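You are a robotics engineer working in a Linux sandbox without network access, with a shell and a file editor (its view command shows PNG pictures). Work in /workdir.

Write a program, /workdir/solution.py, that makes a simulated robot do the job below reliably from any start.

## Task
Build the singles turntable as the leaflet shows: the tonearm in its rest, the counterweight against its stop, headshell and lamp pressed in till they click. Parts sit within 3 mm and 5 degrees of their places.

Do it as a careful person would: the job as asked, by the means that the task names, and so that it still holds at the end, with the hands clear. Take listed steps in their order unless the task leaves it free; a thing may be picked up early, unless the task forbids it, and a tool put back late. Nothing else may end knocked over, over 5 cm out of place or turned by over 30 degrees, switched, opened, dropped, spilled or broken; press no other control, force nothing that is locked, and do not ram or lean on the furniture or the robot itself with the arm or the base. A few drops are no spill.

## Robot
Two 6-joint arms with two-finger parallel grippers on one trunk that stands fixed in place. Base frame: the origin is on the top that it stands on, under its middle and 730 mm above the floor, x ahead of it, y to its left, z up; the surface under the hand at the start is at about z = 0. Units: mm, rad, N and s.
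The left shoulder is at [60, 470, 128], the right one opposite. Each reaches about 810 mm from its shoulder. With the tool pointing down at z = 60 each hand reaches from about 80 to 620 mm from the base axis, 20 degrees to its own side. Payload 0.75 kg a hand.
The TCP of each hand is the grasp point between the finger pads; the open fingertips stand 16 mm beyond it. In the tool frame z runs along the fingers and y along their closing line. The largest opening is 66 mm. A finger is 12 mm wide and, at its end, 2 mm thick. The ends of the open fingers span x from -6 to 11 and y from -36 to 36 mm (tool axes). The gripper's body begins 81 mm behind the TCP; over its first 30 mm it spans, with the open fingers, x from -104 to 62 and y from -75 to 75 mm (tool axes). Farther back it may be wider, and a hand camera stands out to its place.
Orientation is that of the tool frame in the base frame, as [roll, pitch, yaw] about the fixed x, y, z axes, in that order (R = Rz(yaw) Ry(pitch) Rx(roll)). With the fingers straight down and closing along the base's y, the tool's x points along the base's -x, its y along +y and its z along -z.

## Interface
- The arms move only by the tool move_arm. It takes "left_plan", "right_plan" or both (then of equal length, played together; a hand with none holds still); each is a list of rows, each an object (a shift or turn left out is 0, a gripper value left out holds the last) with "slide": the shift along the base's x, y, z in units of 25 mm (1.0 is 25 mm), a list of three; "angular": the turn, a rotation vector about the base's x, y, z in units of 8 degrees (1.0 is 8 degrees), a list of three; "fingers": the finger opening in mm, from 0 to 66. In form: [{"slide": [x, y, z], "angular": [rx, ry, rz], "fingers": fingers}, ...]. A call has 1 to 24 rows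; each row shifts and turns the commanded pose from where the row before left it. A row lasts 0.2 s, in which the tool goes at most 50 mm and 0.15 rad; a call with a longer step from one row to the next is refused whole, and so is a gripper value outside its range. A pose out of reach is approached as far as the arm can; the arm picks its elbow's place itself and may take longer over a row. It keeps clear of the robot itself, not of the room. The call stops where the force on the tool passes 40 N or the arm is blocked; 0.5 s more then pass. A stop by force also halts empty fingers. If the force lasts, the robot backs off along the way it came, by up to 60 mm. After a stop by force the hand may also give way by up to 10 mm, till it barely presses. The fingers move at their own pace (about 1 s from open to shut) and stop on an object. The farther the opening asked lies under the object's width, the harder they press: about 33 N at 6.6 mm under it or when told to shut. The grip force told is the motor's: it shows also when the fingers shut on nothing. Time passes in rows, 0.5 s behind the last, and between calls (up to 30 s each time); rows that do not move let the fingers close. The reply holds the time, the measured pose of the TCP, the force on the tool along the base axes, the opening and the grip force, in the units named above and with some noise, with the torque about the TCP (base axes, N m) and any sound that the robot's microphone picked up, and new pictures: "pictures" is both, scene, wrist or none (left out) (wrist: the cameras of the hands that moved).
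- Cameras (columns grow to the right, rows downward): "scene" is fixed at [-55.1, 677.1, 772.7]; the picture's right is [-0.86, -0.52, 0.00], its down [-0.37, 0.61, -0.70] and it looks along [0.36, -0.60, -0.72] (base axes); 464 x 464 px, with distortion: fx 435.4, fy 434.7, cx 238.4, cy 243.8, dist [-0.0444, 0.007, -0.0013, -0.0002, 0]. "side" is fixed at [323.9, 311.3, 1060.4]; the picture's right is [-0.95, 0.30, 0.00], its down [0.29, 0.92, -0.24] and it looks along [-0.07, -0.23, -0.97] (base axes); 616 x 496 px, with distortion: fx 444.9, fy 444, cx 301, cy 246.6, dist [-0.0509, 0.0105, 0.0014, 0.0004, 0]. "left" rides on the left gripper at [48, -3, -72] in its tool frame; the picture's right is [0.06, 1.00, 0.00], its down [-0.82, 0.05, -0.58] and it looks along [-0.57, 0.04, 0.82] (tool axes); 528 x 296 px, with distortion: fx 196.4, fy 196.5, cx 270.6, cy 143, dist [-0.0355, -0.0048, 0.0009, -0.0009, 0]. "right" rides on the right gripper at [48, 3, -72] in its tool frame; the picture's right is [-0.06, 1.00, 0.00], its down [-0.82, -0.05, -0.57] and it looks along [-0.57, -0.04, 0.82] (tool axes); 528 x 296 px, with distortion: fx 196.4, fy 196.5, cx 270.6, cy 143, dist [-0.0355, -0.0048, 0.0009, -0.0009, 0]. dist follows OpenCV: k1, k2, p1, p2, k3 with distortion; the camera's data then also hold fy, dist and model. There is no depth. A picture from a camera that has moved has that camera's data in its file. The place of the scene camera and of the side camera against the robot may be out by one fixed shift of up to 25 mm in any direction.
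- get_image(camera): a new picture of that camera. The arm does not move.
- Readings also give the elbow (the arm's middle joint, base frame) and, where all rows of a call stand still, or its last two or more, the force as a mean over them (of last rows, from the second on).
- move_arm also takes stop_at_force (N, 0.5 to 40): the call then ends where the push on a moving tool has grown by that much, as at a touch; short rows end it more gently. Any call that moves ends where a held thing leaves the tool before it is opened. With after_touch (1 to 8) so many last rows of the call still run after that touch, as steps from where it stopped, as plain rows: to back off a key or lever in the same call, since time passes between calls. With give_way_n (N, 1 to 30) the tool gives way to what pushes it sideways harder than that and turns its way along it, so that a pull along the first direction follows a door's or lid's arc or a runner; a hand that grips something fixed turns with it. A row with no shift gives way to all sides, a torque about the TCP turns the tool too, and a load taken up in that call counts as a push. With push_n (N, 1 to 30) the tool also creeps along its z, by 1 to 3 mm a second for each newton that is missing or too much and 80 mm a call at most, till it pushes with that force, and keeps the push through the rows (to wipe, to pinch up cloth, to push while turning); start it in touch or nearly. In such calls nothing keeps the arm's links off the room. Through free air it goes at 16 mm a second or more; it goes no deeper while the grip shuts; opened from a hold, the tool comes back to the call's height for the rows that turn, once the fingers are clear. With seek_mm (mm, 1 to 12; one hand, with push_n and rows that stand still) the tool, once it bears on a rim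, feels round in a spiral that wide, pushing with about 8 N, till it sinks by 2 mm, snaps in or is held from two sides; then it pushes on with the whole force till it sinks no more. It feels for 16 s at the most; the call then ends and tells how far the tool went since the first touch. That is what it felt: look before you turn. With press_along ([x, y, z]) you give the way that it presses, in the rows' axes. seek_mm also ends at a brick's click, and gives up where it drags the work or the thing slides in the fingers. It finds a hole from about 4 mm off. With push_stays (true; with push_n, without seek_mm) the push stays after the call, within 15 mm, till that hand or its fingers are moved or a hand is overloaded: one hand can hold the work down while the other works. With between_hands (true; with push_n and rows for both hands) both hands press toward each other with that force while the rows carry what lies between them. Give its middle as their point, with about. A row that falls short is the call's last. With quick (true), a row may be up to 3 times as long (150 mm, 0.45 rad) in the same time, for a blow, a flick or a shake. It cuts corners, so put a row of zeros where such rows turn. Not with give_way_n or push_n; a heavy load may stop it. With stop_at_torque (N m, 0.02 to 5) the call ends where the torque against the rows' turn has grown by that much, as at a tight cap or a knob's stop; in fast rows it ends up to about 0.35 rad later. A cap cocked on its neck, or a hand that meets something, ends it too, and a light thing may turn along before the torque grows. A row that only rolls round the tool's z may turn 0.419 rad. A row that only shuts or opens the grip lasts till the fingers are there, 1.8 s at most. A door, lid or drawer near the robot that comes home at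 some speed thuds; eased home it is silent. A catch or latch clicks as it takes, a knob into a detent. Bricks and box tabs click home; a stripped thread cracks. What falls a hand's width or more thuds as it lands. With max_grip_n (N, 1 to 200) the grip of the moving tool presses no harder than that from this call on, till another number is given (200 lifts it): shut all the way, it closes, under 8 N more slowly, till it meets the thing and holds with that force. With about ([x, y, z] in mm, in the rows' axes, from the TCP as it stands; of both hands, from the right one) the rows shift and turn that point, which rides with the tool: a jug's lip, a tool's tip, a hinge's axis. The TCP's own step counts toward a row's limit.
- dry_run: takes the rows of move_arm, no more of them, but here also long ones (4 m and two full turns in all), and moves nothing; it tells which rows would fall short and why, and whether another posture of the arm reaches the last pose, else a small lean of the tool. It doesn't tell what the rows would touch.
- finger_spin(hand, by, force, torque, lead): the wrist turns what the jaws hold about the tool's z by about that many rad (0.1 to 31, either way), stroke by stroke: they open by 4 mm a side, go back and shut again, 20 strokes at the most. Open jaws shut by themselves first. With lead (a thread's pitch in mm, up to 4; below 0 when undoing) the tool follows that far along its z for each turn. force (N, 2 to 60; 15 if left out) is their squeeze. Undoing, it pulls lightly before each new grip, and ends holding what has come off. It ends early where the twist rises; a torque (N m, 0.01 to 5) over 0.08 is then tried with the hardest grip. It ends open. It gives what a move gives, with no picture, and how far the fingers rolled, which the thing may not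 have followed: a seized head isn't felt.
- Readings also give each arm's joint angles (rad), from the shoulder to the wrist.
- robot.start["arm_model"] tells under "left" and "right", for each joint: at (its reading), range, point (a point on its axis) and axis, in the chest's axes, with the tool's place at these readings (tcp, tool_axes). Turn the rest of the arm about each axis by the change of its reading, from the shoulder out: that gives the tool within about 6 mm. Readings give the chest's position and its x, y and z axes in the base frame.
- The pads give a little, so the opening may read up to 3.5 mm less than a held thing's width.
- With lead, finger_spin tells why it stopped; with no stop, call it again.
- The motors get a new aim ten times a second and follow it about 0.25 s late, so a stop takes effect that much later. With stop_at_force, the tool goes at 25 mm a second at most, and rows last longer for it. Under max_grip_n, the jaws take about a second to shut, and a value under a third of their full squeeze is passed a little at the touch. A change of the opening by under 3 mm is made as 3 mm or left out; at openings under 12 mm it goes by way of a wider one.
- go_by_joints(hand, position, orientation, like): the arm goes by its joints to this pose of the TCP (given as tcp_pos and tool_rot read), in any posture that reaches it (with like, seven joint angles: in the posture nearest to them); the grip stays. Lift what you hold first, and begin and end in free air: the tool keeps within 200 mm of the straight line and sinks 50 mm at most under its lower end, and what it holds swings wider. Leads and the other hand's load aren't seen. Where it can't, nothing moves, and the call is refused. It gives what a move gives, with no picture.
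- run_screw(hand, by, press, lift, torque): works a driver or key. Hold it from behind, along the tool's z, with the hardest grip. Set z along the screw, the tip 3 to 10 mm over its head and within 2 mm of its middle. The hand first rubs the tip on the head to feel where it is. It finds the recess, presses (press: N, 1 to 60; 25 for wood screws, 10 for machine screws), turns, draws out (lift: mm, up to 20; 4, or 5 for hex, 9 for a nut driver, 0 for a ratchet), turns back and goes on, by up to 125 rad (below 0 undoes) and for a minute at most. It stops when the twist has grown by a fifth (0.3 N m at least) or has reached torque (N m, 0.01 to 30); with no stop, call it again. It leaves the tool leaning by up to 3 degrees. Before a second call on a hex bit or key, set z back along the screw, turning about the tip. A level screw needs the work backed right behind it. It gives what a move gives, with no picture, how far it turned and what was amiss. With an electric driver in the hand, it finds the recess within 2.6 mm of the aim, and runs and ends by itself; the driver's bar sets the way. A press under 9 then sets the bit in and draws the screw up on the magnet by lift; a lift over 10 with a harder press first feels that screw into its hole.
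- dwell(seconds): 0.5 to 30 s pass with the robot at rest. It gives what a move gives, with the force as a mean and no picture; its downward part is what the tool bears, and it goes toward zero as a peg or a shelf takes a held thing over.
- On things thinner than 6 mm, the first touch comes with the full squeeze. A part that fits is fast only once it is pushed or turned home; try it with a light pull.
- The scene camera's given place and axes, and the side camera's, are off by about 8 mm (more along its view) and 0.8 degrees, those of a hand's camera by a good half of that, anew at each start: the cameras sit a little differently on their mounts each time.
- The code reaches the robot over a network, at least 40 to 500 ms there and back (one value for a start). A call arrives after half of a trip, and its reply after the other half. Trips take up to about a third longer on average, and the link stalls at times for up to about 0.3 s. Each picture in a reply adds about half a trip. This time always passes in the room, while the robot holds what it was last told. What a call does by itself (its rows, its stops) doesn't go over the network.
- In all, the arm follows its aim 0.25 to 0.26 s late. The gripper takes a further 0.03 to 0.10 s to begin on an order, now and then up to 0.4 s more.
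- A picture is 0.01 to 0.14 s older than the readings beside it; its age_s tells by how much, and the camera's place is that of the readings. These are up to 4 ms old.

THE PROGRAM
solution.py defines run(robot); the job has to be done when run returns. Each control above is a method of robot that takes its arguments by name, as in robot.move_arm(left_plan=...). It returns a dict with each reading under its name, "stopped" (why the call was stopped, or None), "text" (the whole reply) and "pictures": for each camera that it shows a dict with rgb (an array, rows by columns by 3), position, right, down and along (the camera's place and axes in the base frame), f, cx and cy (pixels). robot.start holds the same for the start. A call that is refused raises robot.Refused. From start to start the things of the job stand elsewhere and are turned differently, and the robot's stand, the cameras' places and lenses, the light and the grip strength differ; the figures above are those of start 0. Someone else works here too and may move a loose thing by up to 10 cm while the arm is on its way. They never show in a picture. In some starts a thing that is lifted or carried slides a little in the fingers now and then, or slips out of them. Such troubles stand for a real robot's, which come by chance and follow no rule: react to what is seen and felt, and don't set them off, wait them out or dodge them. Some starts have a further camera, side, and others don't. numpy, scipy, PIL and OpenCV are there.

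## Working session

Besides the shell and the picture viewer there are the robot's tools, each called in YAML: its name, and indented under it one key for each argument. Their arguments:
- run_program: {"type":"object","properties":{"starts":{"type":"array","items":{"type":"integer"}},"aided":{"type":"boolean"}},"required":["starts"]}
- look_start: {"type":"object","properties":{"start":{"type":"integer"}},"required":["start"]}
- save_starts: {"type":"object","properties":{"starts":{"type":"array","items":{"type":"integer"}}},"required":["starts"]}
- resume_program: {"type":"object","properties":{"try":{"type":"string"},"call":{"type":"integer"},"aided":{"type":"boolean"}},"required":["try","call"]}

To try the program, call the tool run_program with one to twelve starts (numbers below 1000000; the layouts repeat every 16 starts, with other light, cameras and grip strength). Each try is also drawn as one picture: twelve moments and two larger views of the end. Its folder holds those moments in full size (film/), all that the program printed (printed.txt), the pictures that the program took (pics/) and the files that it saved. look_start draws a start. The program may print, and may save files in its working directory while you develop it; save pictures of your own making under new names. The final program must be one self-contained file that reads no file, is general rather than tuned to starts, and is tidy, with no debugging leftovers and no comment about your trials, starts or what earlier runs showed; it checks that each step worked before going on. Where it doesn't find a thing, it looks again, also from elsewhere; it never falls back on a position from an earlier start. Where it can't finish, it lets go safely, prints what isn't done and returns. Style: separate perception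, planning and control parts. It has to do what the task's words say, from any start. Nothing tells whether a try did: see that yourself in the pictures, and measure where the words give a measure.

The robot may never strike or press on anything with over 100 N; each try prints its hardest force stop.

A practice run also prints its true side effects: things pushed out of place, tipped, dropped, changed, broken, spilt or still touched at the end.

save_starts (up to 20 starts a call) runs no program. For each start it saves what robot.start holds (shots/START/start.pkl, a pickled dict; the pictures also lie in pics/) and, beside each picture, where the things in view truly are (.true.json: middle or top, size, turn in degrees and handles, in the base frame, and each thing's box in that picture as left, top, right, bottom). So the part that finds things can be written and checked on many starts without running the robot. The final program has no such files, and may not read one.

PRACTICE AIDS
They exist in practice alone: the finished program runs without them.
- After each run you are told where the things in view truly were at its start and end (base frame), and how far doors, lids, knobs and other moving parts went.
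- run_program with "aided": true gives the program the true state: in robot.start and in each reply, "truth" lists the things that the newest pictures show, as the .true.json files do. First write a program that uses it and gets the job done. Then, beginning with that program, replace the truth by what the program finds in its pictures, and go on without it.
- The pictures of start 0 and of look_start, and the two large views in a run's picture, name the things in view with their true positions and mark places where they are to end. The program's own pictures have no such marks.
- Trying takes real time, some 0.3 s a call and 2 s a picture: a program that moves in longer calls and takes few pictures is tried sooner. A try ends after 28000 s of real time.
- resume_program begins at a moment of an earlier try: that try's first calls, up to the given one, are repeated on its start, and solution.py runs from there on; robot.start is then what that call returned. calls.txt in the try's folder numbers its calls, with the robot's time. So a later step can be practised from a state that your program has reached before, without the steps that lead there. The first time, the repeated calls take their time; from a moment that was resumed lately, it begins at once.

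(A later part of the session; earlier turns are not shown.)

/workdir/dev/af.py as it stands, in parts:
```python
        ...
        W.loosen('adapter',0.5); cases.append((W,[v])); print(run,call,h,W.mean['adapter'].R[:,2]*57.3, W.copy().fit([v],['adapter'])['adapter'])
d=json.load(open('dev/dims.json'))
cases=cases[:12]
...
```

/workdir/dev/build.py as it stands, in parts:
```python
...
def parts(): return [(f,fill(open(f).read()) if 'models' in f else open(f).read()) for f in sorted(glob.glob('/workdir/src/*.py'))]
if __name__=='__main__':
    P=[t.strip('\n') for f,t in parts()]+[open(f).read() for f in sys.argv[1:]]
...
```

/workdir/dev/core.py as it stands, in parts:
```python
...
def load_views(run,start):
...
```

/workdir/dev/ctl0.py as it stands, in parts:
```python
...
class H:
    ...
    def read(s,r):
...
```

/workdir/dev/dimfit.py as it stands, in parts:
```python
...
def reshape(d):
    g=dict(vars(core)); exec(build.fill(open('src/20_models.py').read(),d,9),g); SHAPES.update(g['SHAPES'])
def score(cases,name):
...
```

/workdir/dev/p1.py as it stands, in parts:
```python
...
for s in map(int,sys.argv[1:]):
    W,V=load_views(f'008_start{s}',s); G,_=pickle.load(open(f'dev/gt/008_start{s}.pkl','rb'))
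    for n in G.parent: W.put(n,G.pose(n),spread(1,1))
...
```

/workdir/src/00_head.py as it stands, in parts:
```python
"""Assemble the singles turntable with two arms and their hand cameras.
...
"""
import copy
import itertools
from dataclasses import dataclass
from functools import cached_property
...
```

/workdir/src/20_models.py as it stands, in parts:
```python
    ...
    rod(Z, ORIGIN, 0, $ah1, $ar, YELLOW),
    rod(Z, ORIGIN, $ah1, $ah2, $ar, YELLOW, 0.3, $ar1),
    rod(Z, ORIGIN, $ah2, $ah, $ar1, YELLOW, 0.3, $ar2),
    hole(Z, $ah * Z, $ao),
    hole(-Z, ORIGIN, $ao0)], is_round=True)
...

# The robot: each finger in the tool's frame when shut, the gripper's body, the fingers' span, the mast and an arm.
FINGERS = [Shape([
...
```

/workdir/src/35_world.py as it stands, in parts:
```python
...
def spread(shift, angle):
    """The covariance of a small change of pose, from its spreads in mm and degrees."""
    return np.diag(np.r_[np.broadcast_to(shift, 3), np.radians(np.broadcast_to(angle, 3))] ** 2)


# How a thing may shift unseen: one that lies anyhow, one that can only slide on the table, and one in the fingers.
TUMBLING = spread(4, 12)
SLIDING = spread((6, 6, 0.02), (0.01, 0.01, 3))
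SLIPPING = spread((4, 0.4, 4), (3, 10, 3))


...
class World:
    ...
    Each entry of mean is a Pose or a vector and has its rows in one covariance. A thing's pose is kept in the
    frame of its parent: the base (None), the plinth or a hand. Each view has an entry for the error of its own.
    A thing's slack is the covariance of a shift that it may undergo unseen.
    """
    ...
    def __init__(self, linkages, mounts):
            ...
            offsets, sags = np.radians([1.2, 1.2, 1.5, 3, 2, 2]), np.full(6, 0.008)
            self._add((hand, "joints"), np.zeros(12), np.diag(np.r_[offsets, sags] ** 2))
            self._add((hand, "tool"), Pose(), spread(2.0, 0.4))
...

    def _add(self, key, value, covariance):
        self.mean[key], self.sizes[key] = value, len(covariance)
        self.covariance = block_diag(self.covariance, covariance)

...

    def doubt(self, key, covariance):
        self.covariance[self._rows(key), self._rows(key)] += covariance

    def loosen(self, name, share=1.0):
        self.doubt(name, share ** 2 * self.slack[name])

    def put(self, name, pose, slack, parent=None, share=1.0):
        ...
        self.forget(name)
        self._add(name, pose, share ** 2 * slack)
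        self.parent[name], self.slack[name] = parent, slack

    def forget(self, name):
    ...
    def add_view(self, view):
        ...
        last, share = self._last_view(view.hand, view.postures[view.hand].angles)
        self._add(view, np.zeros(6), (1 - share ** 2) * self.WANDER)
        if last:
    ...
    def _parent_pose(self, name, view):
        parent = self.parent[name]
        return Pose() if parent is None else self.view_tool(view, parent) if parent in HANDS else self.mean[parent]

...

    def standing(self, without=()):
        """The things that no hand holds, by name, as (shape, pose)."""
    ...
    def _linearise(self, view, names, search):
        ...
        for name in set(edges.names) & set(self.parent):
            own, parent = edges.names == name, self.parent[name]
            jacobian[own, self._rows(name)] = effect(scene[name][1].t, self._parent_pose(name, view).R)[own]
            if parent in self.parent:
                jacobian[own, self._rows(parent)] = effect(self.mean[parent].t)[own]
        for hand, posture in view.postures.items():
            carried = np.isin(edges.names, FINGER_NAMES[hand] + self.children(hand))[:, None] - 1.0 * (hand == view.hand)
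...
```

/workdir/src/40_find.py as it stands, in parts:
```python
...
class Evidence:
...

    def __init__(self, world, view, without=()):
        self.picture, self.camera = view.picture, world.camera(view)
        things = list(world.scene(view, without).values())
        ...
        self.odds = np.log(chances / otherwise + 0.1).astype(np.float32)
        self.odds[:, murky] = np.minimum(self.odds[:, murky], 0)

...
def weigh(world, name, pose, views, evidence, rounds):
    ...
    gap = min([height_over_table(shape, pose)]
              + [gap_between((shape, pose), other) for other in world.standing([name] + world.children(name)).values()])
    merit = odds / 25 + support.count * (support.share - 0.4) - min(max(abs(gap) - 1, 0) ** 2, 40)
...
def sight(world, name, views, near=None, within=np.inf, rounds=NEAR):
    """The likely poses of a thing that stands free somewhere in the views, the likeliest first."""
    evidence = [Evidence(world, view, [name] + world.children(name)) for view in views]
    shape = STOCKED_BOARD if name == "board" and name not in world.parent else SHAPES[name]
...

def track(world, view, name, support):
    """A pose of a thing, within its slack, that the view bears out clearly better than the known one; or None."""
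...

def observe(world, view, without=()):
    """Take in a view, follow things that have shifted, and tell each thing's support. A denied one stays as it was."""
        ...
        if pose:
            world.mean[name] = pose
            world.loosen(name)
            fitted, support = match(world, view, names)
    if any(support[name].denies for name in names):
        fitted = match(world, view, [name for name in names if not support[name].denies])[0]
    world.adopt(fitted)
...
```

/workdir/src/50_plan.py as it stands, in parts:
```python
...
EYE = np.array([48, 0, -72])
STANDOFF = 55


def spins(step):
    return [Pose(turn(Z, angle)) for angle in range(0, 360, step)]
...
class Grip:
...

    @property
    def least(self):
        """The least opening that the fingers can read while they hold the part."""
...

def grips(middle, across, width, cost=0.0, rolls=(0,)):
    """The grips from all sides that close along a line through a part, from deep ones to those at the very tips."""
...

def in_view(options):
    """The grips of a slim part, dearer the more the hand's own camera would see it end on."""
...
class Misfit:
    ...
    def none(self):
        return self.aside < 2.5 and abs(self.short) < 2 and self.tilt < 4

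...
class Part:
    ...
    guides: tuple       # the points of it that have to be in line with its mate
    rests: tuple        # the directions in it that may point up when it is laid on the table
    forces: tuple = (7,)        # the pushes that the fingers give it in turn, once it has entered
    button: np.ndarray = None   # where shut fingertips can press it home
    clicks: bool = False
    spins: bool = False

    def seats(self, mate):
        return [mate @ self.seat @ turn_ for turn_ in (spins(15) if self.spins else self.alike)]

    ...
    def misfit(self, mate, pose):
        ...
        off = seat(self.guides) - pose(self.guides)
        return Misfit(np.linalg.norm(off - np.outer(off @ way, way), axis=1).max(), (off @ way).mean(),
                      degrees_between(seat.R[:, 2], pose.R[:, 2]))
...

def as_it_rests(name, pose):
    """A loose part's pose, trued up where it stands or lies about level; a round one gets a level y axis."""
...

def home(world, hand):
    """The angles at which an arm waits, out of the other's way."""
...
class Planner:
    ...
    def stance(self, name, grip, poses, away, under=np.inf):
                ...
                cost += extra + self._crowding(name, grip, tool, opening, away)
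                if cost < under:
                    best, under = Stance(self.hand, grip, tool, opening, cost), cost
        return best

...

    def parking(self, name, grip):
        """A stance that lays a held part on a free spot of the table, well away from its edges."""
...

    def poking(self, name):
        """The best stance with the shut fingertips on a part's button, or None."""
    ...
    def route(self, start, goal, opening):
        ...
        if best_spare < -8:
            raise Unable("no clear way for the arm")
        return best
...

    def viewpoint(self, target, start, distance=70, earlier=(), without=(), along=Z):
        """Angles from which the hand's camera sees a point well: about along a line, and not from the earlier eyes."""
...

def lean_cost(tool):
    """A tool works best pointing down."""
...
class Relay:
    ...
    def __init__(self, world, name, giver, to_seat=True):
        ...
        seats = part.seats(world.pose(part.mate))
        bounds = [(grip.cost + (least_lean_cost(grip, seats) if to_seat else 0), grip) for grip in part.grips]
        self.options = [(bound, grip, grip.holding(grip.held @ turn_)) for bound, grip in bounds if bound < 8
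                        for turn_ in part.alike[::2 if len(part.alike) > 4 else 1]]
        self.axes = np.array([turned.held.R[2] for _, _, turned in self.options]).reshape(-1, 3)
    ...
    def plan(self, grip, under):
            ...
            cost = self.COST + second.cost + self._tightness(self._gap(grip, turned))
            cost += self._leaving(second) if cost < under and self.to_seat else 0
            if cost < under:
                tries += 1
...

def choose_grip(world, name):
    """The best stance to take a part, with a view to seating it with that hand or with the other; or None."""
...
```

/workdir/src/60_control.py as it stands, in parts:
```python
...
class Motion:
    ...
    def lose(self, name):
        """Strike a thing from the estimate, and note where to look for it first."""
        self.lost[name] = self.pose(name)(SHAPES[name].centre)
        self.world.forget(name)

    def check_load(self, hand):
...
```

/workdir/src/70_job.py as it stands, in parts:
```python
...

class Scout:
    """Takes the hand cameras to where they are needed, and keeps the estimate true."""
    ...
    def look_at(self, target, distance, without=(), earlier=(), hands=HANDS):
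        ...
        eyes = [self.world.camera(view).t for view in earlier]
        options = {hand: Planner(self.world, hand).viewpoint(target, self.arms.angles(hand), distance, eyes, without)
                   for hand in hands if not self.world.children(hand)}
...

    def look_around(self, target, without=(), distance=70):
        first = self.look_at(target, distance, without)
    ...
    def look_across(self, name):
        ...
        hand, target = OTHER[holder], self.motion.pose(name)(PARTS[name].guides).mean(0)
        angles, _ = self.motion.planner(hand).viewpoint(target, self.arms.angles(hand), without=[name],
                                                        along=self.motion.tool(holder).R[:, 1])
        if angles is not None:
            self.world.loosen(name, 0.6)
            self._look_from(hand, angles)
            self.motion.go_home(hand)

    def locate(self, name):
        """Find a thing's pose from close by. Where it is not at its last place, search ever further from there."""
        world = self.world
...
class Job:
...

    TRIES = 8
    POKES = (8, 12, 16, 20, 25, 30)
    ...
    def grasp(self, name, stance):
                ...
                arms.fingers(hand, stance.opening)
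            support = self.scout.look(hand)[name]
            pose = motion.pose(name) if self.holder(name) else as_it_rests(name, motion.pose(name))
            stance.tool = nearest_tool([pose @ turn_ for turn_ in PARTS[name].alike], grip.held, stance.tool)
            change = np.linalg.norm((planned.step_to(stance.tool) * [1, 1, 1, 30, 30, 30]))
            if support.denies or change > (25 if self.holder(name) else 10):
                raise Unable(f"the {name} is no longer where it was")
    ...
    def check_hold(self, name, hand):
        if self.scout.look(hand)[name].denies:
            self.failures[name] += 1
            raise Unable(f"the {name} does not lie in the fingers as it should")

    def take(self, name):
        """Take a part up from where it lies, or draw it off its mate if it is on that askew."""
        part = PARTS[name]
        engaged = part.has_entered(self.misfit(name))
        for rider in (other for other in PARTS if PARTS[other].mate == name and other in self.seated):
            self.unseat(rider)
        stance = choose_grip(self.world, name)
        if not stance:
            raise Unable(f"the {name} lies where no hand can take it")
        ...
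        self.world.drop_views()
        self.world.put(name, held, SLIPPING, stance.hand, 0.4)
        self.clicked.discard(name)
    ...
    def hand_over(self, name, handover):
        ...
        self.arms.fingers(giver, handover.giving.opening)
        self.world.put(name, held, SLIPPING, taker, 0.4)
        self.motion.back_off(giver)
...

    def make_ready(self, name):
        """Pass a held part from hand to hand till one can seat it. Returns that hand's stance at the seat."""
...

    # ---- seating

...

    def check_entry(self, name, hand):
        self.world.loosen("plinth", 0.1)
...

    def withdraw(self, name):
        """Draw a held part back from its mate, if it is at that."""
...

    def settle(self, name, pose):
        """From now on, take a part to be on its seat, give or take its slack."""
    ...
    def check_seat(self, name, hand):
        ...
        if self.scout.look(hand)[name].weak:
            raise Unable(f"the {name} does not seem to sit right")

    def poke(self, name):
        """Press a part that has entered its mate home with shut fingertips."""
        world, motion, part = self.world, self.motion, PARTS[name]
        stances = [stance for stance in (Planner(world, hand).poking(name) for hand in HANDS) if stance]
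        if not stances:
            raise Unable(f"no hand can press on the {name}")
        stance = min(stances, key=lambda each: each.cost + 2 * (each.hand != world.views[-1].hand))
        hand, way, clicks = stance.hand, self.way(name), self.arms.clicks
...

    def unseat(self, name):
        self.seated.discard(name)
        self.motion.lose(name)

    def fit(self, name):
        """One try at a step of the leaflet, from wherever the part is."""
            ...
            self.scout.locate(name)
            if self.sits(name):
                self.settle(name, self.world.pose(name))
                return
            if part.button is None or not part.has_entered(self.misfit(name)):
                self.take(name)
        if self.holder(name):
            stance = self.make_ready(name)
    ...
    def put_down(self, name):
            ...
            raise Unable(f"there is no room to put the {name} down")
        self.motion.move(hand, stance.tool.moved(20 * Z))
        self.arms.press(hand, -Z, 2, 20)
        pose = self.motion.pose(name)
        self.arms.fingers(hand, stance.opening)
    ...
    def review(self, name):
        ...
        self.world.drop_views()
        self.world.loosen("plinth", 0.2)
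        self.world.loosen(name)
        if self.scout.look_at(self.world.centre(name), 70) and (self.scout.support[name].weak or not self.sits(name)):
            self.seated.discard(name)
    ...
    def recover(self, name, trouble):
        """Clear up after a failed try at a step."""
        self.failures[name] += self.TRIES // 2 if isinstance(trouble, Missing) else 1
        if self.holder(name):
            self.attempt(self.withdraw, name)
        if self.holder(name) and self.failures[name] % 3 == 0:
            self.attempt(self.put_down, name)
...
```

```bash
cd /workdir && cp -r src dev/src_021 && python - <<'E'
import re,json
def sub(f,a,b,n=1):
    s=open(f).read(); assert s.count(a)>=1,(f,a); assert n!=1 or s.count(a)==1,(f,a,s.count(a)); open(f,'w').write(s.replace(a,b))
d=json.load(open('dev/dims.json')); d.update(ah1=11.0,ah=15.0,ar=18.6,ao=3.55,ar2=4.0); json.dump(d,open('dev/dims.json','w'))
sub('src/20_models.py','''    rod(Z, ORIGIN, $ah1, $ah2, $ar, YELLOW, 0.3, $ar1),
    rod(Z, ORIGIN, $ah2, $ah, $ar1, YELLOW, 0.3, $ar2),
''','''    rod(Z, ORIGIN, $ah1, $ah, $ar, YELLOW, 0.3, $ar2),
''')
sub('src/20_models.py','''# The robot: each finger''','''# The middle of a finger's end, the middle of its pad and the hand's camera, in the tool's frame with the fingers shut.
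FINGERTIP = np.array([2.2, 0, 16])
PAD = np.array([2.2, 0, 9])
EYE = np.array([48, 0, -72])
WIDEST = 66.0

# The robot: each finger''')
sub('src/00_head.py','import copy\n','import copy\nimport heapq\n')

f='src/35_world.py'
sub(f,'''    """The covariance of a small change of pose, from its spreads in mm and degrees."""
    return np.diag(np.r_[np.broadcast_to(shift, 3), np.radians(np.broadcast_to(angle, 3))] ** 2)


# How a thing may shift unseen: one that lies anyhow, one that can only slide on the table, and one in the fingers.
TUMBLING = spread(4, 12)
SLIDING = spread((6, 6, 0.02), (0.01, 0.01, 3))
SLIPPING = spread((4, 0.4, 4), (3, 10, 3))
''','''    """The independent ways in which a pose may be off, one a column, from their sizes in mm and degrees."""
    return np.diag(np.r_[np.broadcast_to(shift, 3), np.radians(np.broadcast_to(angle, 3))])


# How a thing may shift unseen: one that lies anyhow, and one that can only slide on the table.
TUMBLING = spread(4, 12)
SLIDING = spread((6, 6, 0.02), (0.01, 0.01, 3))


def slipping(held):
    """How a thing may shift in the fingers: it slides along the pads and turns about them."""
    lever = np.eye(6)
    lever[:3, 3:] = skew(PAD - held.t)
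    return lever @ spread((4, 0.4, 4), (2.5, 10, 2.5))
''')
sub(f,'''    frame of its parent: the base (None), the plinth or a hand. Each view has an entry for the error of its own.
    A thing's slack is the covariance of a shift that it may undergo unseen.''','''    frame of its parent: the base (None), a hand or the thing that it sits on. Each view has an entry for the error
    of its own. A thing's slack is the spread of a shift that it may undergo unseen.''')
sub(f,'np.diag(np.r_[offsets, sags] ** 2))','np.diag(np.r_[offsets, sags]))')
sub(f,'''    def _add(self, key, value, covariance):
        self.mean[key], self.sizes[key] = value, len(covariance)
        self.covariance = block_diag(self.covariance, covariance)''','''    def _add(self, key, value, doubts):
        self.mean[key], self.sizes[key] = value, len(doubts)
        self.covariance = block_diag(self.covariance, doubts @ doubts.T)''')
sub(f,'''    def doubt(self, key, covariance):
        self.covariance[self._rows(key), self._rows(key)] += covariance

    def loosen(self, name, share=1.0):
        self.doubt(name, share ** 2 * self.slack[name])''','''    def doubt(self, key, doubts):
        self.covariance[self._rows(key), self._rows(key)] += doubts @ doubts.T

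    def loosen(self, name, share=1.0):
        self.doubt(name, share * self.slack[name])''')
sub(f,'''        self._add(name, pose, share ** 2 * slack)
        self.parent[name], self.slack[name] = parent, slack
''','''        self._add(name, pose, share * slack)
        self.parent[name], self.slack[name] = parent, slack

    def hold(self, name, hand, held):
        self.put(name, held, slipping(held), hand, 0.4)
''')
sub(f,'(1 - share ** 2) * self.WANDER','np.sqrt(1 - share ** 2) * self.WANDER')
sub(f,"if parent in HANDS else self.mean[parent]","if parent in HANDS else self.pose(parent)")
sub(f,'''    def standing(self, without=()):''','''    def family(self, name):
        """A thing and all that rides on it."""
        return [name] + [rider for child in self.children(name) for rider in self.family(child)]

    def standing(self, without=()):''')
sub(f,'''            own, parent = edges.names == name, self.parent[name]
            jacobian[own, self._rows(name)] = effect(scene[name][1].t, self._parent_pose(name, view).R)[own]
            if parent in self.parent:
                jacobian[own, self._rows(parent)] = effect(self.mean[parent].t)[own]
''','''            own, link = edges.names == name, name
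            while link in self.parent:
                jacobian[own, self._rows(link)] = effect(scene[link][1].t, self._parent_pose(link, view).R)[own]
                link = self.parent[link]
''')

f='src/40_find.py'
sub(f,'''    def __init__(self, world, view, without=()):
        self.picture, self.camera = view.picture, world.camera(view)''','''    def __init__(self, world, view, without=(), in_mid_air=False):
        self.picture, self.camera = view.picture, world.camera(view)''')
sub(f,'''        self.odds[:, murky] = np.minimum(self.odds[:, murky], 0)''','''        if not in_mid_air:
            self.odds[:, murky] = np.minimum(self.odds[:, murky], 0)''')
sub(f,'world.standing([name] + world.children(name))','world.standing(world.family(name))')
sub(f,'Evidence(world, view, [name] + world.children(name))','Evidence(world, view, world.family(name))')
s=open(f).read(); a=s.index('def track('); b=s.index('def observe(')
s=s[:a]+'''def shifts(world, view, name):
    """Poses in its parent's frame to which a thing may have shifted: near ones, then the likeliest in the fingers."""
    pose, shape, hand = world.mean[name], SHAPES[name], world.parent[name]
    yield pose
    for step in world.slack[name].T:
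        if np.linalg.norm(step * np.repeat([1, shape.reach], 3)) > 3.5:
            yield from (pose.nudged(1.5 * sign * step) for sign in (-1, 1))
    if hand in HANDS:
        turns = Rotation.from_rotvec(RANDOM.normal(0, 0.55, (6000, 1)) * Y).as_matrix()
        Rs, ts = turns @ pose.R, PAD + turns @ (pose.t - PAD) + RANDOM.normal(0, 10, (len(turns), 3)) * [1, 0, 1]
        tool = world.view_tool(view, hand)
        scores = Evidence(world, view, [name], True).rate(shape, tool.R @ Rs, tool(ts), 1.0)
        yield from (Pose(Rs[index], ts[index]) for index in distinct(shape, Rs, ts, scores, 8, 6))


def track(world, view, name, support):
    """A pose near a thing's known one that the view bears out clearly better; or None."""
    best, least = None, max(support.share + 0.12, 0.5)
    for pose in shifts(world, view, name):
        trial = world.copy()
        trial.loosen(name)
        trial.mean[name] = pose
        found = trial.fit([view], world.family(name), FAR[1:])[name]
        if found.share > least and found.count > 0.5 * support.count:
            best, least = trial.mean[name], found.share
        if best and least > 0.68:
            break
    if not best and support.denies and world.parent[name] is None:
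        found = sight(world, name, [view], world.centre(name), 140, FAR[1:])
        if found[0].sound and found[0].support.count > 30 and not found[0].support.weak:
            best = found[0].world.mean[name]
    return best


'''+s[b:]
s=s.replace('''            world.mean[name] = pose
            world.loosen(name)
''','''            world.mean[name] = pose
            if world.parent[name] in HANDS:
                world.slack[name] = slipping(pose)
            world.loosen(name)
''')
open(f,'w').write(s)
E
sed -n 233,306p src/10_geometry.py; grep -n "def cast" -A32 src/30_camera.py
```

```text
class Shape:
    """A rigid thing made of solids. A round one is the same at every turn about its z axis."""

    SIDES = directions(80)

    def __init__(self, solids, is_round=False):
        self.solids, self.is_round = solids, is_round
        self.low = np.array([self.lowest(axis) for axis in np.eye(3)])
        self.high = -np.array([self.lowest(-axis) for axis in np.eye(3)])
        self.centre = (self.low + self.high) / 2
        self.reach = max(-self.lowest(-side) - side @ self.centre for side in self.SIDES)

    def lowest(self, up):
        return min(solid.lowest(up) for solid in self.solids)

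    def distance(self, points):
        return np.min([solid.distance(points) for solid in self.solids], 0)

    @cached_property
    def surface(self):
        """Rows of point, normal, material and area, spread over the outside."""
        rows = []
        for solid in self.solids:
            spacing = np.clip(solid.reach / 6, 2.2, 11)
            skin = spacing / 5
            low = np.array([solid.lowest(axis) for axis in np.eye(3)]) - skin
            size = np.array([-solid.lowest(-axis) for axis in np.eye(3)]) + skin - low
            points = low + size * scatter(int(size.prod() / (skin * spacing ** 2)), 3)
            distance = solid.distance(points)
            points, distance = (v[(distance > 0) & (distance < skin)] for v in (points, distance))
            normals = unit(np.stack([solid.distance(points + 0.01 * axis) - distance for axis in np.eye(3)], 1))
            points = points - normals * distance[:, None]
            outside = self.distance(points + 0.04 * normals) > 0.02
            rows.append(np.c_[points, normals, np.tile([solid.material, spacing ** 2], (len(points), 1))][outside])
        return np.vstack(rows)

    @cached_property
    def points(self):
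        """Points on the faces and edges, to test for collisions."""
        edges = [solid.at(solid.outline(solid.centre, np.clip(solid.reach / 6, 3, 8))[0]) for solid in self.solids]
        return np.vstack(edges + [self.surface[::3, :3]])

    @cached_property
    def spots(self):
        """Some surface rows of equal area, and from which of the SIDES each can be seen."""
        surface = self.surface[~np.isin(self.surface[:, 6], NONDESCRIPT)]
        area = np.cumsum(surface[:, 7])
        count = int(np.clip(6 * self.reach, 160, 420))
        spots = surface[np.searchsorted(area, (np.arange(count) + 0.5) / count * area[-1])]
        spots[:, 7] = area[-1] / count
        seen = []
        for side in self.SIDES:
            eye = self.centre + 3000 * side
            sight = spots[:, :3] + 0.3 * spots[:, 3:6] - eye
            depth = np.min([solid.hit(eye, unit(sight))[0] for solid in self.solids], 0)
            seen.append((depth > np.linalg.norm(sight, axis=1) - 1) | (spots[:, 3:6] @ side < 0.05))
        return spots, np.array(seen)


def gap_between(first, second, enough=30.0):
    """About the least distance between two (shape, pose) pairs, if that is under enough."""
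    least = enough
    apart = np.linalg.norm(first[1](first[0].centre) - second[1](second[0].centre))
    if apart < first[0].reach + second[0].reach + enough:
        for (shape, pose), (other, other_pose) in ((first, second), (second, first)):
            points = (pose.inv @ other_pose)(other.points)
            points = points[np.all((points > shape.low - least) & (points < shape.high + least), 1)]
            if len(points):
                least = min(least, shape.distance(points).min())
    return float(least)


def height_over_table(shape, pose):
    return pose.t[2] + shape.lowest(pose.R[2])
65:def cast(things, eye, rays):
66-    """Follow rays from the eye to the first of the things, given as (solids, pose), or to the table."""
67-    hits = Hits(np.where(rays[:, 2] < -0.02, -eye[2] / np.minimum(rays[:, 2], -0.02), 1e4), np.full(len(rays), -1),
68-                np.full(len(rays), TABLE), np.tile(Z, (len(rays), 1)))
69-    for index, (solids, pose) in enumerate(things):
70-        origin, local = pose.inv(eye), rays @ pose.R
71-        for solid in solids:
72-            offset = solid.centre - origin
73-            clear = offset @ offset - solid.reach ** 2
74-            near = np.flatnonzero(local @ offset > np.sqrt(clear)) if clear > 0 else np.arange(len(rays))
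75-            if len(near):
76-                distance, normal = solid.hit(origin, local[near])
77-                first = distance < hits.distance[near]
78-                near = near[first]
79-                hits.distance[near], hits.owner[near], hits.material[near] = distance[first], index, solid.material
80-                hits.normal[near] = normal[first] @ pose.R.T
81-    return hits
82-
83-
84-def likeness(tones, material):
85-    """The log likelihood of tones under a material (or an array of them), 0 at its best."""
86-    miss = np.einsum("...ij,...j->...i", TONE_WHITENING[material], tones - TONE_MEAN[material])
87-    return -4 * np.log1p((miss ** 2).sum(-1) / 5)
88-
89-
90-def measure_cast(picture, things, camera):
91-    """Set the picture's exposure and colour cast from the large surfaces that it should show."""
92-    pixels = np.mgrid[4:picture.size[0]:9, 4:picture.size[1]:9].reshape(2, -1).T
93-    hits = cast(things, camera.t, picture.rays(pixels) @ camera.R.T)
94-    plain = np.isin(hits.material, (TABLE, TEAL, MAT, WOOD)) & (hits.distance < 3 * camera.t[2] + 150)
95-    if plain.sum() > 30:
96-        picture.cast = np.zeros(3)
97-        miss = picture.tones(picture.sample(pixels[plain])) - TONE_MEAN[hits.material[plain]]
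```

```bash
cd /workdir && cat > dev/ed.py <<'E'
def sub(f,a,b,n=1):
    f=f if '/' in f else __import__('glob').glob(f'/workdir/src/{f}*')[0]
    s=open(f).read(); assert s.count(a)>=1,(f,a); assert n!=1 or s.count(a)==1,(f,a,s.count(a)); open(f,'w').write(s.replace(a,b))
def between(f,a,b,new):
    f=f if '/' in f else __import__('glob').glob(f'/workdir/src/{f}*')[0]
    s=open(f).read(); assert s.count(a)==1,(a,s.count(a)); i=s.index(a); j=s.index(b,i+1) if b else len(s); open(f,'w').write(s[:i]+new+s[j:])
E
python - <<'E'
import sys; sys.path.insert(0,'dev')
from ed import *
f='50'
sub(f,'''WIDEST = 66.0
FINGERTIP = np.array([2.2, 0, 16])
EYE = np.array([48, 0, -72])
STANDOFF = 55
''','''class Blocked(Unable):
    """An arm has no clear way to where it is to go."""


STANDOFF = 55
''')
between(f,'def grips(','def in_view','''def grips(middle, across, width, cost=0.0, rolls=(0,), leans=range(0, 360, 10)):
    """The grips from all sides that close along a line through a part, from deep ones to those at the very tips."""
    found = []
    for lean, roll, depth in itertools.product(leans, rolls, (4, 8, 11, 13)):
        R, spot = swing(Y, across) @ turn(Y, lean) @ turn(Z, roll), np.r_[PAD[:2], depth]
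        found.append(Grip(Pose(R, middle - R @ spot).inv, spot, width, cost + (depth - 4) ** 2 / 40))
    return found


def makeshifts(middle, across, width, leans=range(0, 360, 20)):
    """Grips that serve only to get a part up from an awkward place."""
    return grips(middle, across, width, Relay.DEAREST, BOTH_WAYS, leans)


''')
sub(f,'return self.aside < 2.5 and abs(self.short) < 2 and self.tilt < 4','return self.aside < 2.8 and abs(self.short) < 3 and self.tilt < 4.8')
sub(f,'''    rests: tuple        # the directions in it that may point up when it is laid on the table
''','''    rests: tuple        # the directions in it that may point up when it lies ready to be taken and seated
''')
sub(f,'''    clicks: bool = False
    spins: bool = False
''','''    play: tuple = (1, 1, 1)     # by how many degrees it may turn on its seat
    clicks: bool = False
''')
sub(f,"(spins(15) if self.spins else self.alike)","(spins(15) if self.play[2] > 10 else self.alike)")
sub(f,"(off @ way).mean(),","(off @ way).min(),")
between(f,'''    @property
    def slack(self):''','def as_it_rests','''    def slack(self, along):
        """How it may shift on its mate, if by so many mm along its way."""
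        return spread(np.maximum(along * np.abs(self.way), 0.6), self.play)


PARTS = {
    "hub": Part(grips(35.5 * Z, Y, 50) + grips(58 * Z, Y, 6.6, 7) + makeshifts(14 * Z, Y, 6.5)
                + makeshifts(35.5 * Z + 17 * Y, Z, 11.7, [0]), spins(15),
                "plinth", Pose(t=BEARING - 22.4 * Z), -Z, 28, (ORIGIN, 30 * Z), (X + Z, Z - X, X, -X)),
    "platter": Part(grips(20 * Z, X + Y, 40.3) + makeshifts(15 * Z, X + Y, 40.3), spins(90),
                    "hub", Pose(t=30.7 * Z), -Z, 36, (10 * Z, 30 * Z), (Z,), play=(1, 1, 20)),
    "adapter": Part(grips(5.5 * Z, Y, 37) + grips(7.5 * Z, Y, 37, 1.5) + makeshifts(7 * Z + 11 * Y, Z, 14, [0]), spins(15),
                    "hub", Pose(t=56.8 * Z), -Z, 20.8, (ORIGIN, 15 * Z), (Z,)),
    "tonearm": Part(grips(22 * Z, Y, 25.8, 0, BOTH_WAYS) + grips(11 * Z, X, 25.8, 3, BOTH_WAYS)
                    + grips(TUBE - 26 * X, Y, 8.4, 5, BOTH_WAYS) + makeshifts(TUBE - 26 * X, Z, 8.4)
                    + makeshifts(19 * Z + 4 * Y, Z, 37.7, [0]) + makeshifts(19 * Z - 4 * Y, Z, 37.7, [180]), [Pose()],
                    "plinth", Pose(t=PIVOT + 27.2 * Z), -Z, 20.9, (ORIGIN, TUBE + REST - PIVOT), (Z,), play=(1, 2.5, 1)),
    "weight": Part(grips(ORIGIN, Y, 31.5) + makeshifts(10 * Y, Z, 20.6, [0]),
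                   spins(15) + [spin @ Pose(turn(X, 180)) for spin in spins(15)],
                   "tonearm", Pose(turn(Y, 90), TUBE + 30.5 * X), -X, 29.1, (-10 * Z, 10 * Z), (Z, -Z, X, -X), (6,)),
    "headshell": Part(grips(np.array([-28, 0, -3]), Y, 18, 0, BOTH_WAYS) + makeshifts(np.array([-36, 0, -9]), Y, 16.3)
                      + makeshifts(np.array([-28, 0, -5]), Z, 18.9) + makeshifts(np.array([-21.3, 0, 1]), X, 54), [Pose()],
                      "tonearm", Pose(t=TUBE - 121.3 * X), X, 10, (5 * X, -15 * X), (Z,),
                      (8, 12, 15, 18, 21, 25, 30), clicks=True),
    "lamp": Part(in_view([grip for at in (17, 21, 26, 31, 37) for grip in grips(at * Z, Y, 14, abs(at - 26) / 10)])
                 + makeshifts(23.5 * Z, Z, 47, [0]) + makeshifts(5 * Z, Y, 4.6), spins(15),
                 "plinth", Pose(t=SOCKET + 2.4 * Z), -Z, 10.9, (ORIGIN, 20 * Z), (X, -X),
                 (6, 9, 12), button=47 * Z, clicks=True)}


''')
sub(f,'STANDOFF = 55\n','STANDOFF = 55\nBOTH_WAYS = (0, 180)\nMAKESHIFT = 8       # the cost of a grip in which a part cannot be seated\n')
sub(f,'Relay.DEAREST','MAKESHIFT')
between(f,'    def parking(','    def poking(','''    def parking(self, name, grip, ups, under=np.inf):
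        """A stance that lays a held part, with one of some directions up, on a free spot that both hands reach."""
        shape = SHAPES[name]
        room = Shape([rod(Z, ORIGIN, 0, 60, shape.reach + 35, UNKNOWN)])
        free = (spot for spot in PARKING_SPOTS
                if all(gap_between((room, Pose(t=spot)), thing) > 0 for thing in self.things.values()))
        for up, spot in itertools.product(ups, itertools.islice(free, 10)):
            level = Pose(swing(up, Z))
            fingers = finger_parts(level @ grip.held.inv, min(grip.width + 18, WIDEST))
            lift = max(-height_over_table(shape, level), *(2 - height_over_table(*finger) for finger in fingers))
            pose = level.moved(lift * Z - level(shape.centre) * [1, 1, 0])
            stance = self.stance(name, grip, [(spin @ pose).moved(spot) for spin in spins(30)], 45 * Z, under)
            if stance:
                return stance
        return None

''')
sub(f,'''def home(world, hand):''','''PARKING_SPOTS = sorted((np.array([x, y, 0]) for x in range(130, 480, 45) for y in range(-495, 496, 45)),
                       key=lambda spot: np.hypot(0.5 * (spot[0] - 250), spot[1]))


def home(world, hand):''')
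sub(f,'raise Unable("no clear way for the arm")','raise Blocked("no clear way for the arm")')
between(f,'    def viewpoint(','def lean_cost','''    def viewpoints(self, target, start, distance=70, earlier=(), without=(), along=Z):
        """Yield (cost, hand, angles) for views of a point, the best first: about along a line, and unlike earlier ones."""
        queue = []
        for compass, tilt, further in itertools.product(range(0, 360, 30), range(-45, 61, 15), (0, 40)):
            tool = backed(Pose(pointing(compass, tilt), target), distance + further)
            reached = self.reach(tool)
            if reached:
                eye = tool(EYE)
                repeated = sum(max(1 - degrees_between(eye - target, other - target) / 45, 0) for other in earlier)
                cost = reached[1] + self._distance(start, reached[0]) / 200 + 8 * repeated + further / 15
                cost += 8 * (1 - abs(unit(eye - target) @ along)) + (tilt / 45) ** 2
                heapq.heappush(queue, (cost, tuple(reached[0]), tuple(eye)))
        things = [thing for name, thing in self.things.items() if name not in without] + self.robot
        things = [(shape.solids, pose) for shape, pose in things]
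        spots = target + 10 * np.array([ORIGIN, X, -X, Y, -Y])
        while queue:
            cost, angles, eye = heapq.heappop(queue)
            if not eye:
                yield cost, self.hand, np.array(angles)
            elif self.clearance(np.array(angles), WIDEST) >= 15:
                free = cast(things, np.array(eye), unit(spots - eye)).distance > np.linalg.norm(spots - eye, axis=1) - 12
                heapq.heappush(queue, (cost + 10 * (1 - free.mean()), angles, ()))


''')
sub(f,'''        bounds = [(grip.cost + (least_lean_cost(grip, seats) if to_seat else 0), grip) for grip in part.grips]
        self.options = [(bound, grip, grip.holding(grip.held @ turn_)) for bound, grip in bounds if bound < 8
''','''        bounds = [(grip.cost + min(least_lean_cost(grip, seats), np.inf if to_seat else 6), grip) for grip in part.grips]
        self.options = [(bound, grip, grip.holding(grip.held @ turn_)) for bound, grip in bounds if bound < MAKESHIFT
''')
sub(f,'''            cost += self._leaving(second) if cost < under and self.to_seat else 0
''','''            if cost < under:
                cost += self._leaving(second) if self.to_seat else self.options[index][0] - second.cost
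''')
between(f,'def choose_grip(',None,'''def choose_grip(world, name, leeway=0.0):
    """The best stance to take a part: to seat it with that hand, else with the other, else to lay it ready; or None."""
    part = PARTS[name]
    loose = [as_it_rests(name, world.pose(name)) @ turn_ for turn_ in part.alike]
    seats = part.seats(world.pose(part.mate))
    planners = [Planner(world, hand, leeway=leeway) for hand in HANDS]
    bounds = [(grip.cost + least_lean_cost(grip, loose), least_lean_cost(grip, seats), grip) for grip in part.grips]
    best, under = None, 30.0
    for (first, last, grip), planner in itertools.product(sorted(bounds, key=lambda each: each[0] + each[1]), planners):
        take = (grip.cost < MAKESHIFT and first + last < under
                and planner.taking(name, grip, under - grip.cost - last))
        leave = take and planner.leaving(name, grip, under - grip.cost - take.cost)
        if leave:
            best, under = take, grip.cost + take.cost + leave.cost - 0.3
    relays, found = {}, 0
    for (first, _, grip), planner in itertools.product(sorted(bounds, key=lambda each: each[0]), planners):
        allowed = (under if best else 60) - Relay.COST - 3
        take = found < 3 and first < allowed and planner.taking(name, grip, allowed - grip.cost)
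        if take:
            relay = relays.get(planner.hand) or relays.setdefault(planner.hand, Relay(world, name, planner.hand))
            cost = grip.cost + take.cost
            onward = relay.plan(grip, min(under - cost, Relay.COST + 8))
            parked = not onward and planner.parking(name, grip, part.rests, under - cost - Relay.COST - 6)
            cost += onward.cost if onward else Relay.COST + 6 + parked.cost if parked else Relay.COST + 20
            if not best or cost < under:
                best, under, found = take, cost - 1, found + bool(onward or parked)
    return best
''')

f='60'
sub(f,'''        """Strike a thing from the estimate, and note where to look for it first."""
        self.lost[name] = self.pose(name)(SHAPES[name].centre)
        self.world.forget(name)
''','''        """Strike a thing and its riders from the estimate, and note where to look for them first."""
        for each in reversed(self.world.family(name)):
            self.lost[each] = self.pose(each)(SHAPES[each].centre)
            self.world.forget(each)
''')

f='70'
sub(f,'''class Scout:''','''class Askew(Unable):
    """A part does not lie in the fingers as it was thought to."""


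class Scout:''')
between(f,'''        options = {hand: Planner(self.world, hand).viewpoint''','    def look_around','''        options = [Planner(self.world, hand).viewpoints(target, self.arms.angles(hand), distance, eyes, without)
                   for hand in hands if not self.world.children(hand)]
        return self._look_from(heapq.merge(*options, key=lambda option: option[0]), without)

    def _look_from(self, viewpoints, without=()):
        for _, hand, angles in itertools.islice(viewpoints, 5):
            with suppress(Blocked):
                self.motion.travel(hand, angles)
                if self.arms.gap(hand) < 45:
                    self.arms.fingers(hand, WIDEST)
                self.look(hand, without)
                return self.world.views[-1]
        return None

''')
between(f,'''        angles, _ = self.motion.planner(hand).viewpoint''','    def locate','''        self.world.loosen(name, 0.6)
        self._look_from(self.motion.planner(hand).viewpoints(target, self.arms.angles(hand), without=[name],
                                                             along=self.motion.tool(holder).R[:, 1]))
        self.motion.go_home(hand)

''')
sub('00','from dataclasses','from contextlib import suppress\nfrom dataclasses')
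sub(f,'''            self.failures[name] += 1
            raise Unable(f"the {name} does not lie in the fingers as it should")''','''            raise Askew(f"the {name} does not lie in the fingers as it should")''')
sub(f,'''        part = PARTS[name]
        engaged = part.has_entered(self.misfit(name))
        for rider in (other for other in PARTS if PARTS[other].mate == name and other in self.seated):
            self.unseat(rider)
        stance = choose_grip(self.world, name)
''','''        engaged = PARTS[name].has_entered(self.misfit(name))
        for rider in self.world.children(name):
            self.seated.discard(rider)
            self.motion.lose(rider)
        stance = choose_grip(self.world, name) or choose_grip(self.world, name, leeway=1.5)
''')
sub(f,'self.world.put(name, held, SLIPPING, stance.hand, 0.4)','self.world.hold(name, stance.hand, held)')
sub(f,'self.world.put(name, held, SLIPPING, taker, 0.4)','self.world.hold(name, taker, held)')
between(f,'    def make_ready(','    # ---- seating','''    def grip(self, name):
        return self.motion.grips[self.holder(name)].holding(self.world.mean[name])

    def make_ready(self, name):
        """Change the hold on a part, in mid-air or by way of the table, till it can be seated. Returns that stance."""
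        parked = False
        for changes in range(5):
            hand, grip = self.holder(name), self.grip(name)
            planner = Planner(self.world, hand, leeway=1.5)
            stance = grip.cost < MAKESHIFT and planner.leaving(name, grip, 40)
            if stance and stance.cost < Relay.COST + 5 * (1 + changes):
                return stance
            handover = Relay(self.world, name, hand).plan(grip, stance.cost - 3 if stance else 40)
            if stance and not handover:
                return stance
            parked = not (handover or parked) and planner.parking(name, grip, PARTS[name].rests, 20)
            handover = handover or (not parked and Relay(self.world, name, hand, to_seat=False).plan(grip, 40))
            if handover:
                self.hand_over(name, handover)
            else:
                self.put_down(name)
                self.scout.locate(name)
                self.take(name)
        raise Askew(f"the {name} cannot be seated as it is held")

''')
sub(f,'''            support = self.scout.look(hand)
            for thing in (name, "plinth", part.mate):
                if support[thing].denies and (thing != "hub" or thing == name):
                    raise Unable(f"the {thing} is not where it was thought to be")
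''','''            self.check_hold(name, hand)
            for thing in {"plinth", part.mate} - {"hub"}:
                if self.scout.support[thing].denies:
                    raise Unable(f"the {thing} is not where it was thought to be")
''')
between(f,'    def check_entry(','    def withdraw(','''    def look_after_touch(self, name, hand):
        """Look at a part and at all that a push on it may have shifted, and tell the part's support."""
        self.world.loosen("plinth", 0.1)
        if PARTS[name].mate != "plinth":
            self.world.loosen(PARTS[name].mate, 0.7)
        return self.scout.look(hand)[name]

    def check_entry(self, name, hand):
        self.world.loosen(name, 0.3)
        self.look_after_touch(name, hand)
        if not PARTS[name].has_entered(self.misfit(name)):
            raise Unable(f"the {name} has not gone onto its seat")

''')
between(f,'    def settle(','    def poke(','''    def settle(self, name, along=0):
        """From now on, take a part to be on its seat, give or take so many mm along its way."""
        part = PARTS[name]
        mate = self.world.pose(part.mate)
        seat = part.nearest_seat(mate, self.motion.pose(name))
        self.world.put(name, mate.inv @ seat, part.slack(along), part.mate, 0.7)

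    def release(self, name, stance):
        self.settle(name, along=4)
        self.arms.fingers(stance.hand, stance.opening)
        self.world.drop_views()
        self.motion.back_off(stance.hand)
        self.check_seat(name, stance.hand)

    def check_seat(self, name, hand):
        if self.look_after_touch(name, hand).weak:
            raise Unable(f"the {name} does not seem to sit right")

''')
sub(f,'''    def unseat(self, name):
        self.seated.discard(name)
        self.motion.lose(name)

''','')
sub(f,'''            if self.sits(name):
                self.settle(name, self.world.pose(name))
                return
            if part.button is None or not part.has_entered(self.misfit(name)):
                self.take(name)
''','''            if not (self.sits(name) or part.button is not None and part.has_entered(self.misfit(name))):
                self.take(name)
''')
sub(f,'''            raise Unable(f"the {name} does not seem to sit right")

    def put_down(self, name):
        hand = self.holder(name)
        stance = Planner(self.world, hand).parking(name, self.motion.grips[hand].holding(self.world.mean[name]))
''','''            raise Unable(f"the {name} does not seem to sit right")
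        self.settle(name)

    def put_down(self, name):
        """Lay a held part on the table: ready to be seated if the hold allows, and else as it hangs from the hand."""
        hand, grip = self.holder(name), self.grip(name)
        planner = Planner(self.world, hand, leeway=1.5)
        stance = planner.parking(name, grip, PARTS[name].rests, 20) or planner.parking(name, grip, [-grip.held.R[2]])
''')
sub(f,'''        self.motion.move(hand, stance.tool.moved(20 * Z))
        self.arms.press(hand, -Z, 2, 20)
''','''        self.motion.move(hand, stance.tool.moved(25 * Z))
        self.arms.press(hand, -Z, 4, 30)
''')
sub(f,'''        self.world.loosen("plinth", 0.2)
        self.world.loosen(name)
        if self.scout.look_at''','''        self.world.loosen("plinth", 0.2)
        self.world.loosen(name, 0.7)
        if self.scout.look_at''')
sub(f,'''        if self.holder(name) and self.failures[name] % 3 == 0:''','''        if self.holder(name) and (isinstance(trouble, Askew) or self.failures[name] % 3 == 0):''')
sub(f,'TRIES = 8','TRIES = 12')
sub(f,'self.TRIES // 2 if','self.TRIES // 3 if')
E
grep -n "settle\|SLIPPING\|viewpoint\b\|\.spins\|\.slack" src/*.py dev/hooks.py dev/trace.py
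```

```text
src/35_world.py:54:        self.mean, self.sizes, self.parent, self.slack, self.views = {}, {}, {}, {}, []
src/35_world.py:90:        self.doubt(name, share * self.slack[name])
src/35_world.py:96:        self.parent[name], self.slack[name] = parent, slack
src/35_world.py:104:            del self.parent[name], self.slack[name]
src/40_find.py:240:    for step in world.slack[name].T:
src/40_find.py:280:                world.slack[name] = slipping(pose)
src/70_job.py:295:    def settle(self, name, along=0):
src/70_job.py:300:        self.world.put(name, mate.inv @ seat, part.slack(along), part.mate, 0.7)
src/70_job.py:303:        self.settle(name, along=4)
src/70_job.py:364:        self.settle(name)
```

```bash
cd /workdir && export OMP_NUM_THREADS=1 OPENBLAS_NUM_THREADS=1 && python - <<'E'
import sys; sys.path.insert(0,'dev')
from ed import *
f='50'
sub(f,'''    clicks: bool = False

    def seats''','''    clicks: bool = False
    spins: bool = False

    def seats''')
sub(f,"(spins(15) if self.play[2] > 10 else self.alike)","(spins(15) if self.spins else self.alike)")
sub(f,"play=(1, 1, 20)),","play=(1, 1, 15), spins=True),")
sub(f,'"hub", Pose(t=56.8 * Z), -Z, 20.8','"platter", Pose(t=26.1 * Z), -Z, 20.8')
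sub(f,'''    relays, found = {}, 0
''','''    relays, found, under = {}, 0, under if best else 60
''')
sub(f,"allowed = (under if best else 60) - Relay.COST - 3","allowed = under - Relay.COST - 3")
sub(f,"            if not best or cost < under:\n                best, under, found = take, cost - 1","            if cost < under:\n                best, under, found = take, cost - 1")
f='70'
between(f,'''        part = PARTS[name]
        mate = self.world.pose(part.mate)
        seat = part''','    def release','''        part = PARTS[name]
        pose = self.world.pose(part.mate).inv @ self.motion.pose(name)
        seat = part.nearest_seat(Pose(), pose)
        seat.R = swing(pose.R[:, 2], seat.R[:, 2]) @ pose.R
        self.world.put(name, seat, part.slack(along), part.mate, 0.7)

''')
E
cat > dev/ks.py <<'E'
"""kinematic simulation of taking and making ready"""
from core import *
rng=np.random.default_rng(int(sys.argv[1])); names=sys.argv[3].split(',') if len(sys.argv)>3 else list(PARTS)
def ds(st): return '%s w%g d%d l%.0f c%.1f'%(st.hand[0],st.grip.width,st.grip.spot[2],degrees_between(st.tool.R[:,2],-Z),st.cost)
UPS={'hub':[turn(Y,a)@Z for a in (54,90,122)],'platter':[Z,-Z],'adapter':[Z,-Z],'tonearm':[unit(Y-0.04*X),unit(-Y-.04*X),-Z,unit(Z+0.2*X)],'weight':[Z,X],'headshell':[Z,unit(-Z-0.06*X),Y,-Y],'lamp':[X]}
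def base(s):
    W,V=load_views(f'008_start{s}',s); G,_=pickle.load(open(f'dev/gt/008_start{s}.pkl','rb'))
    for n in G.parent: W.put(n,G.pose(n),spread(1,1))
    return W
def drop(W,n,up,xy,yaw):
    R=turn(Z,yaw)@swing(up,Z); sh=SHAPES[n]; P=Pose(R,np.r_[xy,0]-R@sh.centre); P=P.moved(-height_over_table(sh,P)*Z)
    for z in (0,16,DECK):
        Q=P.moved(z*Z)
        if all(gap_between((sh,Q.moved(.8*Z)),t)>0.3 for t in W.standing([n]).values()):
            if z==0 or any(t[0].distance(t[1].inv([np.r_[xy,z-2]]))[0]<0 for t in W.standing([n]).values()): return Q
def noisy(held): return held.nudged(slipping(held)@rng.normal(size=6)*0.25)
def simulate(W,n):
    out=[]; part=PARTS[n]
    def take():
        t=time.time(); st=choose_grip(W,n) or choose_grip(W,n,1.5); out.append(f'take[{ds(st) if st else None} {time.time()-t:.0f}s]')
        if st: W.hold(n,st.hand,noisy(st.grip.held))
        return st
    st=take(); parked=False
    for ch in range(5):
        if not st: return 'NOTAKE',out
        hand,grip=st.hand,st.grip.holding(W.mean[n]); pl=Planner(W,hand,leeway=1.5)
        lv=grip.cost<MAKESHIFT and pl.leaving(n,grip,40)
        if lv and lv.cost<Relay.COST+5*(1+ch): return 'ok',out+['seat['+ds(lv)+']']
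        h=Relay(W,n,hand).plan(grip,lv.cost-3 if lv else 40)
        if lv and not h: return 'poor',out+['seat['+ds(lv)+']']
        parked=not(h or parked) and pl.parking(n,grip,part.rests,20); kind='hand' if h else 'any'
        h=h or (not parked and Relay(W,n,hand,to_seat=False).plan(grip,40))
        if h: st=h.taking; W.hold(n,st.hand,noisy(st.grip.held)); out.append(f'{kind}[{ds(st)}]')
        else:
            p=parked or pl.parking(n,grip,part.rests,20) or pl.parking(n,grip,[-grip.held.R[2]])
            if not p: return 'NOPARK',out
            P=p.tool@grip.held; up=max(UPS[n]+([-Z,-X] if n=='weight' else [turn(Y,-a)@Z for a in (54,90,122)] if n=='hub' else [-X] if n=='lamp' else []),key=lambda u:u@P.R[2])
            R=swing(P.R@up,Z)@P.R; Q=Pose(R,P(SHAPES[n].centre)-R@SHAPES[n].centre); W.put(n,Q.moved(-height_over_table(SHAPES[n],Q)*Z),TUMBLING)
            out.append(f"{'park' if parked else 'drop'}[{ds(p)} {p.tool.t.round()}]"); st=take()
    return 'LOOP',out
if __name__=='__main__':
  for k in range(int(sys.argv[2])):
    s=int(rng.integers(16)); n=names[k%len(names)]; W=base(s)
    for m,p in PARTS.items():
        if m==n: break
        W.put(m,p.seat,spread(1,1),p.mate)
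    i=(k//len(names))%len(UPS[n]); P=None
    while P is None: P=drop(W,n,UPS[n][i],rng.uniform([130,-400],[470,250]),rng.uniform(0,360))
    W.put(n,P,TUMBLING); c=W.centre(n).round(); t=time.time(); r,out=simulate(W,n)
    print(r,k,s,n,i,c,f'{time.time()-t:.0f}s',' '.join(out),flush=True)
E
(timeout 560 python dev/ks.py 1 24 tonearm,headshell > /tmp/k1.txt 2>&1 &) ; timeout 560 python dev/ks.py 2 30 hub,platter,adapter,weight,lamp > /tmp/k2.txt 2>&1; cat /tmp/k1.txt /tmp/k2.txt | cut -c1-230
```

```text
Traceback (most recent call last):
  File "/workdir/dev/ks.py", line 43, in <module>
    s=int(rng.integers(16)); n=names[k%len(names)]; W=base(s)
                                                      ~~~~^^^
  File "/workdir/dev/ks.py", line 7, in base
    W,V=load_views(f'008_start{s}',s); G,_=pickle.load(open(f'dev/gt/008_start{s}.pkl','rb'))
        ~~~~~~~~~~^^^^^^^^^^^^^^^^^^^
  File "/workdir/dev/core.py", line 24, in load_views
    st=pickle.load(open(f'shots/{start%16}/start.pkl','rb')); L=pickle.load(open(f'runs/{run}/log.pkl','rb'))
                                                                            ~~~~^^^^^^^^^^^^^^^^^^^^^^^^^^^^
FileNotFoundError: [Errno 2] No such file or directory: 'runs/008_start13/log.pkl'
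```

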